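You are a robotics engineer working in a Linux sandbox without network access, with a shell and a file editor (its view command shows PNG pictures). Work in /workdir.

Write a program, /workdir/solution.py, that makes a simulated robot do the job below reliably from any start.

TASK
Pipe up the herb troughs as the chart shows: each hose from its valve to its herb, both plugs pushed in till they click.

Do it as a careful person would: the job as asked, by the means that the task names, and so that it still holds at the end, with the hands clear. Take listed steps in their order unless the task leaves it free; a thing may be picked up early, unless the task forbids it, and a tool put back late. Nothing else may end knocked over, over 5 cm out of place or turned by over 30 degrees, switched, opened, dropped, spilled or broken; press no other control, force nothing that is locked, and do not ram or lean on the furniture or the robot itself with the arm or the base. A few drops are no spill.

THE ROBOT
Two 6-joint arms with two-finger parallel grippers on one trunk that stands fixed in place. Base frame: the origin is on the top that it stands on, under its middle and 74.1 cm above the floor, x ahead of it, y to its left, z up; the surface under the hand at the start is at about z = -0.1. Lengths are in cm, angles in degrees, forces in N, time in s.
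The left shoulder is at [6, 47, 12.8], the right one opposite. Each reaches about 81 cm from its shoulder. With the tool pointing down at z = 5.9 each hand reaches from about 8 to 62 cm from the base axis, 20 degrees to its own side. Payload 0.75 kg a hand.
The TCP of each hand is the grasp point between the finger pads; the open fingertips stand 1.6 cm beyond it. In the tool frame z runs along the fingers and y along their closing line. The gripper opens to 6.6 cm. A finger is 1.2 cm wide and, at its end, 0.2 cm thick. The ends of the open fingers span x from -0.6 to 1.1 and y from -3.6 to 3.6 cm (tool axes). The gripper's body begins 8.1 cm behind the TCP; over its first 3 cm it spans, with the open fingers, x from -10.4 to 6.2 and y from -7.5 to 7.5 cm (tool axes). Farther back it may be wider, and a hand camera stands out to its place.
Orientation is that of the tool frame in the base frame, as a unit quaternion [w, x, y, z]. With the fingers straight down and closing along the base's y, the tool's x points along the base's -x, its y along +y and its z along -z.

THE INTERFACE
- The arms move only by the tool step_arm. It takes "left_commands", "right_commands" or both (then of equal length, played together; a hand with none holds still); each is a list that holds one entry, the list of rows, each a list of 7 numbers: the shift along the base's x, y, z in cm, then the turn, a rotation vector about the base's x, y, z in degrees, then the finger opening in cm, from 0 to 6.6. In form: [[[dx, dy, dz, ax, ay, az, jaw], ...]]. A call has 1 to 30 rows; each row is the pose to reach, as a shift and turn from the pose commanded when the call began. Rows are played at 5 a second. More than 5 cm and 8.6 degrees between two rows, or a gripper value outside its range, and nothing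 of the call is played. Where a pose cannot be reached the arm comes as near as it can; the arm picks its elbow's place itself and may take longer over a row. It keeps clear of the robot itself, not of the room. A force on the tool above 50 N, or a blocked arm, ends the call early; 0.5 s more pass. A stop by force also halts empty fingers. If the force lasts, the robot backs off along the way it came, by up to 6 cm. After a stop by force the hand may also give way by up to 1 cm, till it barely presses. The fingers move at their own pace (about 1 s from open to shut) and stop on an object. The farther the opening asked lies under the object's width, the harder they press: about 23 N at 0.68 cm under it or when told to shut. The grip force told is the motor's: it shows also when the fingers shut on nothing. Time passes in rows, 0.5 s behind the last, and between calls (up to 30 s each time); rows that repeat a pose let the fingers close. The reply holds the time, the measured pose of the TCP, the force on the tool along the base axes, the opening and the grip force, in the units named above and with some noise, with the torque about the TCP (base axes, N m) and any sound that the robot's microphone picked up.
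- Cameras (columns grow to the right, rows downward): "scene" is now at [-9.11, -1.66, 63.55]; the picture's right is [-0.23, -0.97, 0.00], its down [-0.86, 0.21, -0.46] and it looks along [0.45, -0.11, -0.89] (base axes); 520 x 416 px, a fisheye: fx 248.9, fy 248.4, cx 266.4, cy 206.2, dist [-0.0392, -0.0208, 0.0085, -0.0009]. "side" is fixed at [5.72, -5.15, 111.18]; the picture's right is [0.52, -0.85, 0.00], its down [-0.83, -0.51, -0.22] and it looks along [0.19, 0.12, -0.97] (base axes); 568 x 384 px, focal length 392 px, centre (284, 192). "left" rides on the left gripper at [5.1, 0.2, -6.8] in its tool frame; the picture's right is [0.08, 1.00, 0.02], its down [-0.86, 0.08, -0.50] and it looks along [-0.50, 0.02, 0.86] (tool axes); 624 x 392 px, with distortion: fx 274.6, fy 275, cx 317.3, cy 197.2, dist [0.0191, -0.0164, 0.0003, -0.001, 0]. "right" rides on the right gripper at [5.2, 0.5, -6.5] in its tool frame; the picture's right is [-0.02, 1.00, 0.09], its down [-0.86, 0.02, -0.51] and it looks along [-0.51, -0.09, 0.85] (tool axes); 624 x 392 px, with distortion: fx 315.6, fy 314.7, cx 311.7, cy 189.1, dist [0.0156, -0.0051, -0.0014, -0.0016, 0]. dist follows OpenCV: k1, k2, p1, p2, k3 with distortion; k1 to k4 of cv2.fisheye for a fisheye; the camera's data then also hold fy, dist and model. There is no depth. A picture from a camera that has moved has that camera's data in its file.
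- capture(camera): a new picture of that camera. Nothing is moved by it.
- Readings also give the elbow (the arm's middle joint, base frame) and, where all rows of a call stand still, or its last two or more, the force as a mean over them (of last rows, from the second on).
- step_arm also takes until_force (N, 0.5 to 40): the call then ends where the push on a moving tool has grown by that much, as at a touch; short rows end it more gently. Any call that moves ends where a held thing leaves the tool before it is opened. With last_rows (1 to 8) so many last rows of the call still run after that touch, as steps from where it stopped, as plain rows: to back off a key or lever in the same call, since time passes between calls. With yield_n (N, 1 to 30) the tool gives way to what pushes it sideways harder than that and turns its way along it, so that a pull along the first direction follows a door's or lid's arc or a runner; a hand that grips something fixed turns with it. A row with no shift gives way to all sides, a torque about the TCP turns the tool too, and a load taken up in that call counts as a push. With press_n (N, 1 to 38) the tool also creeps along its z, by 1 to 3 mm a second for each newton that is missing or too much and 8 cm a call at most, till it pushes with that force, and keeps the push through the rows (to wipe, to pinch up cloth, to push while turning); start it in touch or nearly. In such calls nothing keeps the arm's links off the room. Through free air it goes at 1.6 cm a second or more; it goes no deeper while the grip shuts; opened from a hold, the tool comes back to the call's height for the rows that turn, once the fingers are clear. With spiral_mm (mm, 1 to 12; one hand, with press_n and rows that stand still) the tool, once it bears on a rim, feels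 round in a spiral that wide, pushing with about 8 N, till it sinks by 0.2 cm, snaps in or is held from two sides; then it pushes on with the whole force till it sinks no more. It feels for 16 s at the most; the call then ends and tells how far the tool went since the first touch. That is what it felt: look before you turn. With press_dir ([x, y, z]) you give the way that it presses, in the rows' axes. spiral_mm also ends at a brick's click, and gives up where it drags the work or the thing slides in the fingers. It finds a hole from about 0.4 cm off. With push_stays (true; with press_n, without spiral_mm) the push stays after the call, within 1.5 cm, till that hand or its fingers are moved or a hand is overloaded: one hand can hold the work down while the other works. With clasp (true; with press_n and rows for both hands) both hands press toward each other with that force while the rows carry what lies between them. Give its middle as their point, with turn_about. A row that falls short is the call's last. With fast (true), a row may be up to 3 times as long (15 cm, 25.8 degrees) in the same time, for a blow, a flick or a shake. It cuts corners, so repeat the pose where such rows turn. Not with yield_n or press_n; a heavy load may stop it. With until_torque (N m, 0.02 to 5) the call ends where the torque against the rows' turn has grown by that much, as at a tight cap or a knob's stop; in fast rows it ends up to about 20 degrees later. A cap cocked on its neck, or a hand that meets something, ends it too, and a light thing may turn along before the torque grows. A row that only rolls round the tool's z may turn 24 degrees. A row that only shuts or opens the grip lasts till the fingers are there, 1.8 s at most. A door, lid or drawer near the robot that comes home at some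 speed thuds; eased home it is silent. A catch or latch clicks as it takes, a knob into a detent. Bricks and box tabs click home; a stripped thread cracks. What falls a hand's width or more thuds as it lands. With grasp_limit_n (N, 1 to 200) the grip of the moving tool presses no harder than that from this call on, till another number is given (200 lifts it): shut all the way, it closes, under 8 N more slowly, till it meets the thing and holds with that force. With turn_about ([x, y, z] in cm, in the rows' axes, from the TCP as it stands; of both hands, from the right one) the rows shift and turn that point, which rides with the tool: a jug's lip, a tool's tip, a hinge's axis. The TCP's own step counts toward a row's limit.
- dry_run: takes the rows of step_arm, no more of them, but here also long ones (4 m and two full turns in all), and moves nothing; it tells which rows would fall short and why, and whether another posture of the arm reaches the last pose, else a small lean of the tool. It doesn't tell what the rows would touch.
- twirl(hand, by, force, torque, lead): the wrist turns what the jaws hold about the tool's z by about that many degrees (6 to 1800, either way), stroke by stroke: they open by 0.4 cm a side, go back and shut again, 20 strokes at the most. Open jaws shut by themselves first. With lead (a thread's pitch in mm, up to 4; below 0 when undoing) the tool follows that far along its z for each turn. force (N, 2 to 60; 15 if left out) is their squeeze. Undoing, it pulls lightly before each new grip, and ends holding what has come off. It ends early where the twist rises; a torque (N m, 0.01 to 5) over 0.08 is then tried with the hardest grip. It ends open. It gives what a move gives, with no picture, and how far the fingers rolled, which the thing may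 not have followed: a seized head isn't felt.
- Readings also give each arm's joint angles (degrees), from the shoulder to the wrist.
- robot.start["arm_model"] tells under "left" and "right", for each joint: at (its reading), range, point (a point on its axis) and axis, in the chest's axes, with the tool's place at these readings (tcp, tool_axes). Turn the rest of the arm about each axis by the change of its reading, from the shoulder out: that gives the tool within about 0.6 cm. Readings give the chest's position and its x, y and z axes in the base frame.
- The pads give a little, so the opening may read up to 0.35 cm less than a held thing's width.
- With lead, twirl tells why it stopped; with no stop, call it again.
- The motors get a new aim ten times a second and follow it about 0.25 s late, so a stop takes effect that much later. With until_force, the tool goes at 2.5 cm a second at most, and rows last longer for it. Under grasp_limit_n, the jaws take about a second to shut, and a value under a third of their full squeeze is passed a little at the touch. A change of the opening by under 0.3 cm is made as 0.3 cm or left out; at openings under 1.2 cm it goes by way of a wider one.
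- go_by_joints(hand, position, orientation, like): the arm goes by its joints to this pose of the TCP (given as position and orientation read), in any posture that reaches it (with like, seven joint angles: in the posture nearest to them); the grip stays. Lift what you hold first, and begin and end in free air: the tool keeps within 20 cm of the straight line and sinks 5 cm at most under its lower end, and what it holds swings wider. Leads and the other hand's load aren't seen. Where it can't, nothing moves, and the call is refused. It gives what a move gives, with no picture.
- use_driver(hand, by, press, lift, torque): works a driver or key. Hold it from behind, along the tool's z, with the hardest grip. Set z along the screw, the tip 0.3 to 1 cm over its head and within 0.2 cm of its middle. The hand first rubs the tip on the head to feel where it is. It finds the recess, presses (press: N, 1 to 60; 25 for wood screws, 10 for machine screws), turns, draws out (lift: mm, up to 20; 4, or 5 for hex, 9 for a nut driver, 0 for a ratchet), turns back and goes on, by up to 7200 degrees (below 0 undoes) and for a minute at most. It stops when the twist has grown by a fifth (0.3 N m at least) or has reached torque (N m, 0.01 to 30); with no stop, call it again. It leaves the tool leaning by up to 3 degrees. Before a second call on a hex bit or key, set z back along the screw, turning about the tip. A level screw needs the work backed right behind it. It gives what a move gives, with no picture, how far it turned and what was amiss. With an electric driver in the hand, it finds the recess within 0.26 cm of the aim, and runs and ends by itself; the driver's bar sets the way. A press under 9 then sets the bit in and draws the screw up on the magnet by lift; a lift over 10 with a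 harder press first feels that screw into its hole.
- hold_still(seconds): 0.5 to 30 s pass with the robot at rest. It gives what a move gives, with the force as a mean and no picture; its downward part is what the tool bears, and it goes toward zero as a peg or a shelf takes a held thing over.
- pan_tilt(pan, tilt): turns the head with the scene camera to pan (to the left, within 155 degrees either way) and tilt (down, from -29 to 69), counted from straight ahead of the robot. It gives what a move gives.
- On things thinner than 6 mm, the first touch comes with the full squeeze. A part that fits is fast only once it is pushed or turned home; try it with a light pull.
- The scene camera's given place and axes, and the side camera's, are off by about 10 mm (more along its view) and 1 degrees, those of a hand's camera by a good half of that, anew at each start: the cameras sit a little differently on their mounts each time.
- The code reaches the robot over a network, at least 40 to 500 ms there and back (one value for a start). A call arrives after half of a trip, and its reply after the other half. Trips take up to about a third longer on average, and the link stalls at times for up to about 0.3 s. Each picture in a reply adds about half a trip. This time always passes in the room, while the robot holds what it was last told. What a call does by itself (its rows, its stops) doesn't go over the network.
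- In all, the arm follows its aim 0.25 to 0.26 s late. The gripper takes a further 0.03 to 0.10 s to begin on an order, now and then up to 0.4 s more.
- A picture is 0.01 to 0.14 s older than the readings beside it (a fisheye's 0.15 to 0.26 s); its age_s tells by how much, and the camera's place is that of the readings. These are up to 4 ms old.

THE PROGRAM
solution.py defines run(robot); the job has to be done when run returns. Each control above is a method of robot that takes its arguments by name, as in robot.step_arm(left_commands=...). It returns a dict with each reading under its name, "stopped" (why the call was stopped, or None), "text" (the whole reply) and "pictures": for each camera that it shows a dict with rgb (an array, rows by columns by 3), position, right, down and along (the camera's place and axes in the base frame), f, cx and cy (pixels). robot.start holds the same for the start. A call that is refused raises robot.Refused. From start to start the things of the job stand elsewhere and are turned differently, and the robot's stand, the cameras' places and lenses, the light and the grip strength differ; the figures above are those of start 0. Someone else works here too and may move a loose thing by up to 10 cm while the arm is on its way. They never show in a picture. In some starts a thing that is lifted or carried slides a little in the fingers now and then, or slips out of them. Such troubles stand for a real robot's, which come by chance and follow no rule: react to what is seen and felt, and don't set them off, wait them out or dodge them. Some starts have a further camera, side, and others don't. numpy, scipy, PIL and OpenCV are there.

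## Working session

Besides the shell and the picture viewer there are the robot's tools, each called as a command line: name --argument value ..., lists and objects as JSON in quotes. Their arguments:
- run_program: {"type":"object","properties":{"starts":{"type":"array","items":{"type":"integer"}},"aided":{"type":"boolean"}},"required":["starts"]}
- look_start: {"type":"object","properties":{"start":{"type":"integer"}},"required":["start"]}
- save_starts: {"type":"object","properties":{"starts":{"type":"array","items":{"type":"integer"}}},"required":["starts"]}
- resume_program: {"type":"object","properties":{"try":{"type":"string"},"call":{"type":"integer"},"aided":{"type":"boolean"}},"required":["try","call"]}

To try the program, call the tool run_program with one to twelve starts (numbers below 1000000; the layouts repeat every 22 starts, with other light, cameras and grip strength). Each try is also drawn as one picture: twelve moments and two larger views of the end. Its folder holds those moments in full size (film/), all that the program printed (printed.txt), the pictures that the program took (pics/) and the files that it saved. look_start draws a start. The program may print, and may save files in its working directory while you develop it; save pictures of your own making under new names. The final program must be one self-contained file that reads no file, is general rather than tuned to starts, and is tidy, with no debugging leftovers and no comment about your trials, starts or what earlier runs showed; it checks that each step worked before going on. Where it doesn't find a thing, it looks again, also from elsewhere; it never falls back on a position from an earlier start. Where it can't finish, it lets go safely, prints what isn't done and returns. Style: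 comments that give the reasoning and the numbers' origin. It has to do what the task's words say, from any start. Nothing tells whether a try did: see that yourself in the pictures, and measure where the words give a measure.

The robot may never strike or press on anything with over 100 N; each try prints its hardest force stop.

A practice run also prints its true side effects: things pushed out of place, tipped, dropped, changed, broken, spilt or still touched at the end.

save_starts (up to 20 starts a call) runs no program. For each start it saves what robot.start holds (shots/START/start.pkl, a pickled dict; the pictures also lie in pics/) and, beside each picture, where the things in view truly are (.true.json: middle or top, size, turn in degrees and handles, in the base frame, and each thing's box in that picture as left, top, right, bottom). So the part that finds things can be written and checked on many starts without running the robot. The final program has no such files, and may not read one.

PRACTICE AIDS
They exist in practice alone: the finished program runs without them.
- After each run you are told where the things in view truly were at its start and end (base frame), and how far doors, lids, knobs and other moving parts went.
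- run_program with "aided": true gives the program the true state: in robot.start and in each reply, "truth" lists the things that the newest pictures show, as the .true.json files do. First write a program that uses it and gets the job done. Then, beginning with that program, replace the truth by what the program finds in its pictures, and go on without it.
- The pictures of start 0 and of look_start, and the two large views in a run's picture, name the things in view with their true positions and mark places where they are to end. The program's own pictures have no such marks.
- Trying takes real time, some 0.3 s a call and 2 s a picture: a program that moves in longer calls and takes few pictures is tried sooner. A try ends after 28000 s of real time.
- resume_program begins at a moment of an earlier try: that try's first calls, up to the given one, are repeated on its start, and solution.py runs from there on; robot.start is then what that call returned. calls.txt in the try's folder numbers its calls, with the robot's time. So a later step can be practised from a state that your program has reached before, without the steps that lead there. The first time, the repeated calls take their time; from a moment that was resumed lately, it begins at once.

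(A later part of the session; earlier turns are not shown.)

View /workdir/runs/068_start208/film.png

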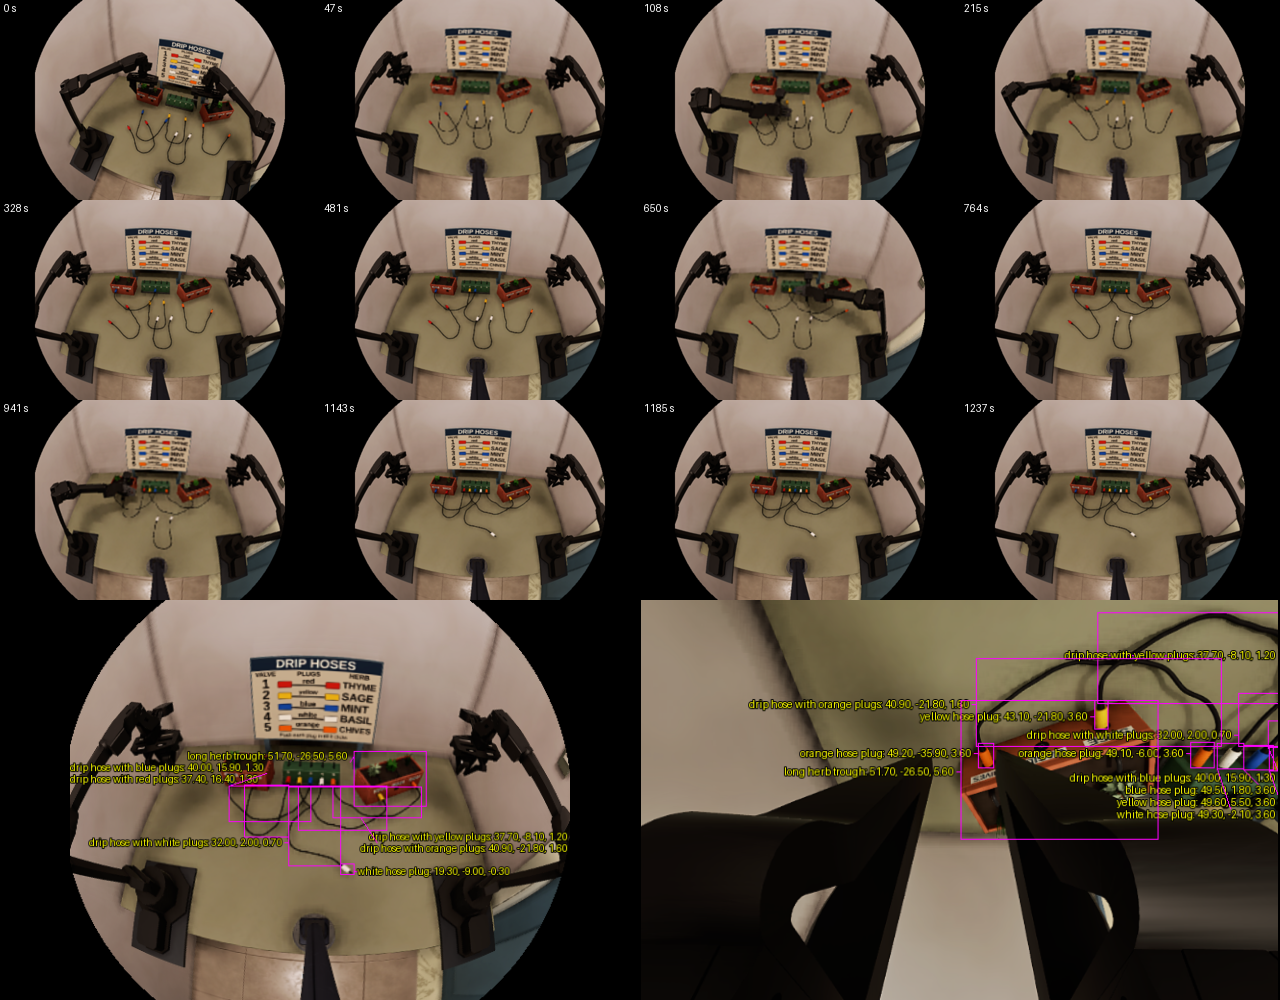

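```bash
cd /workdir; python3 - <<'E'
import glob,cv2,numpy as np
T=[]
for s in (208,209,210,211,212,235,214,215,216,239,218,219):
    f=sorted(glob.glob(f'runs/068_start{s}/film/*.png'))[-1]; im=cv2.imread(f); h,w=im.shape[:2]
    c=cv2.resize(im[int(h*.08):int(h*.68),int(w*.22):int(w*.82)],(500,400),interpolation=cv2.INTER_CUBIC)
    cv2.putText(c,str(s),(5,20),0,.7,(0,0,255),2); T.append(c)
cv2.imwrite('view/ends2.png',np.vstack([np.hstack(T[i:i+4]) for i in (0,4,8)]))
E
cmp solution.py runs/068_start219/solution.py && echo same; ls -d runs/*start235 runs/*start239
```

```text
same
runs/068_start235
runs/068_start239
```

View /workdir/view/ends2.png

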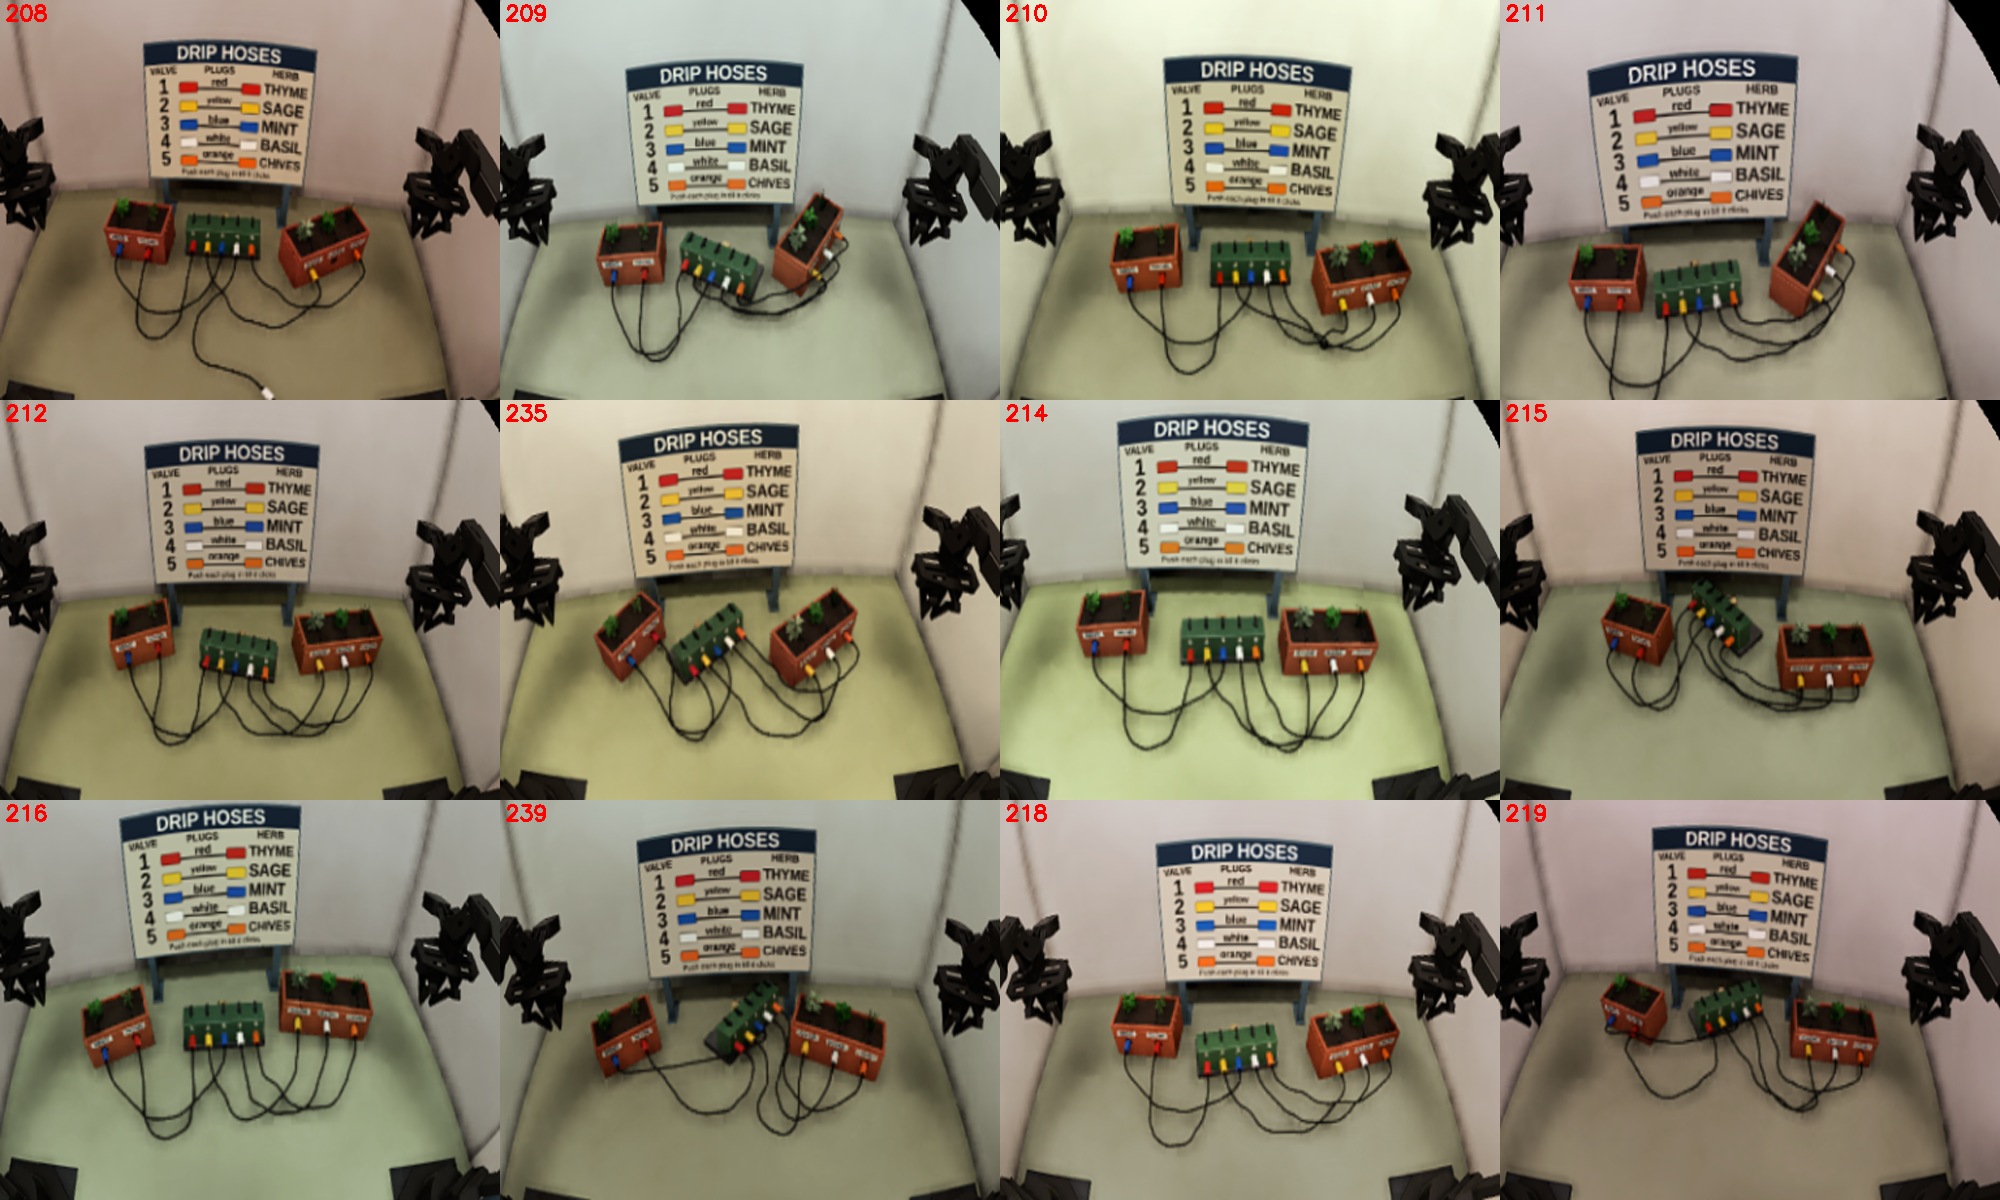

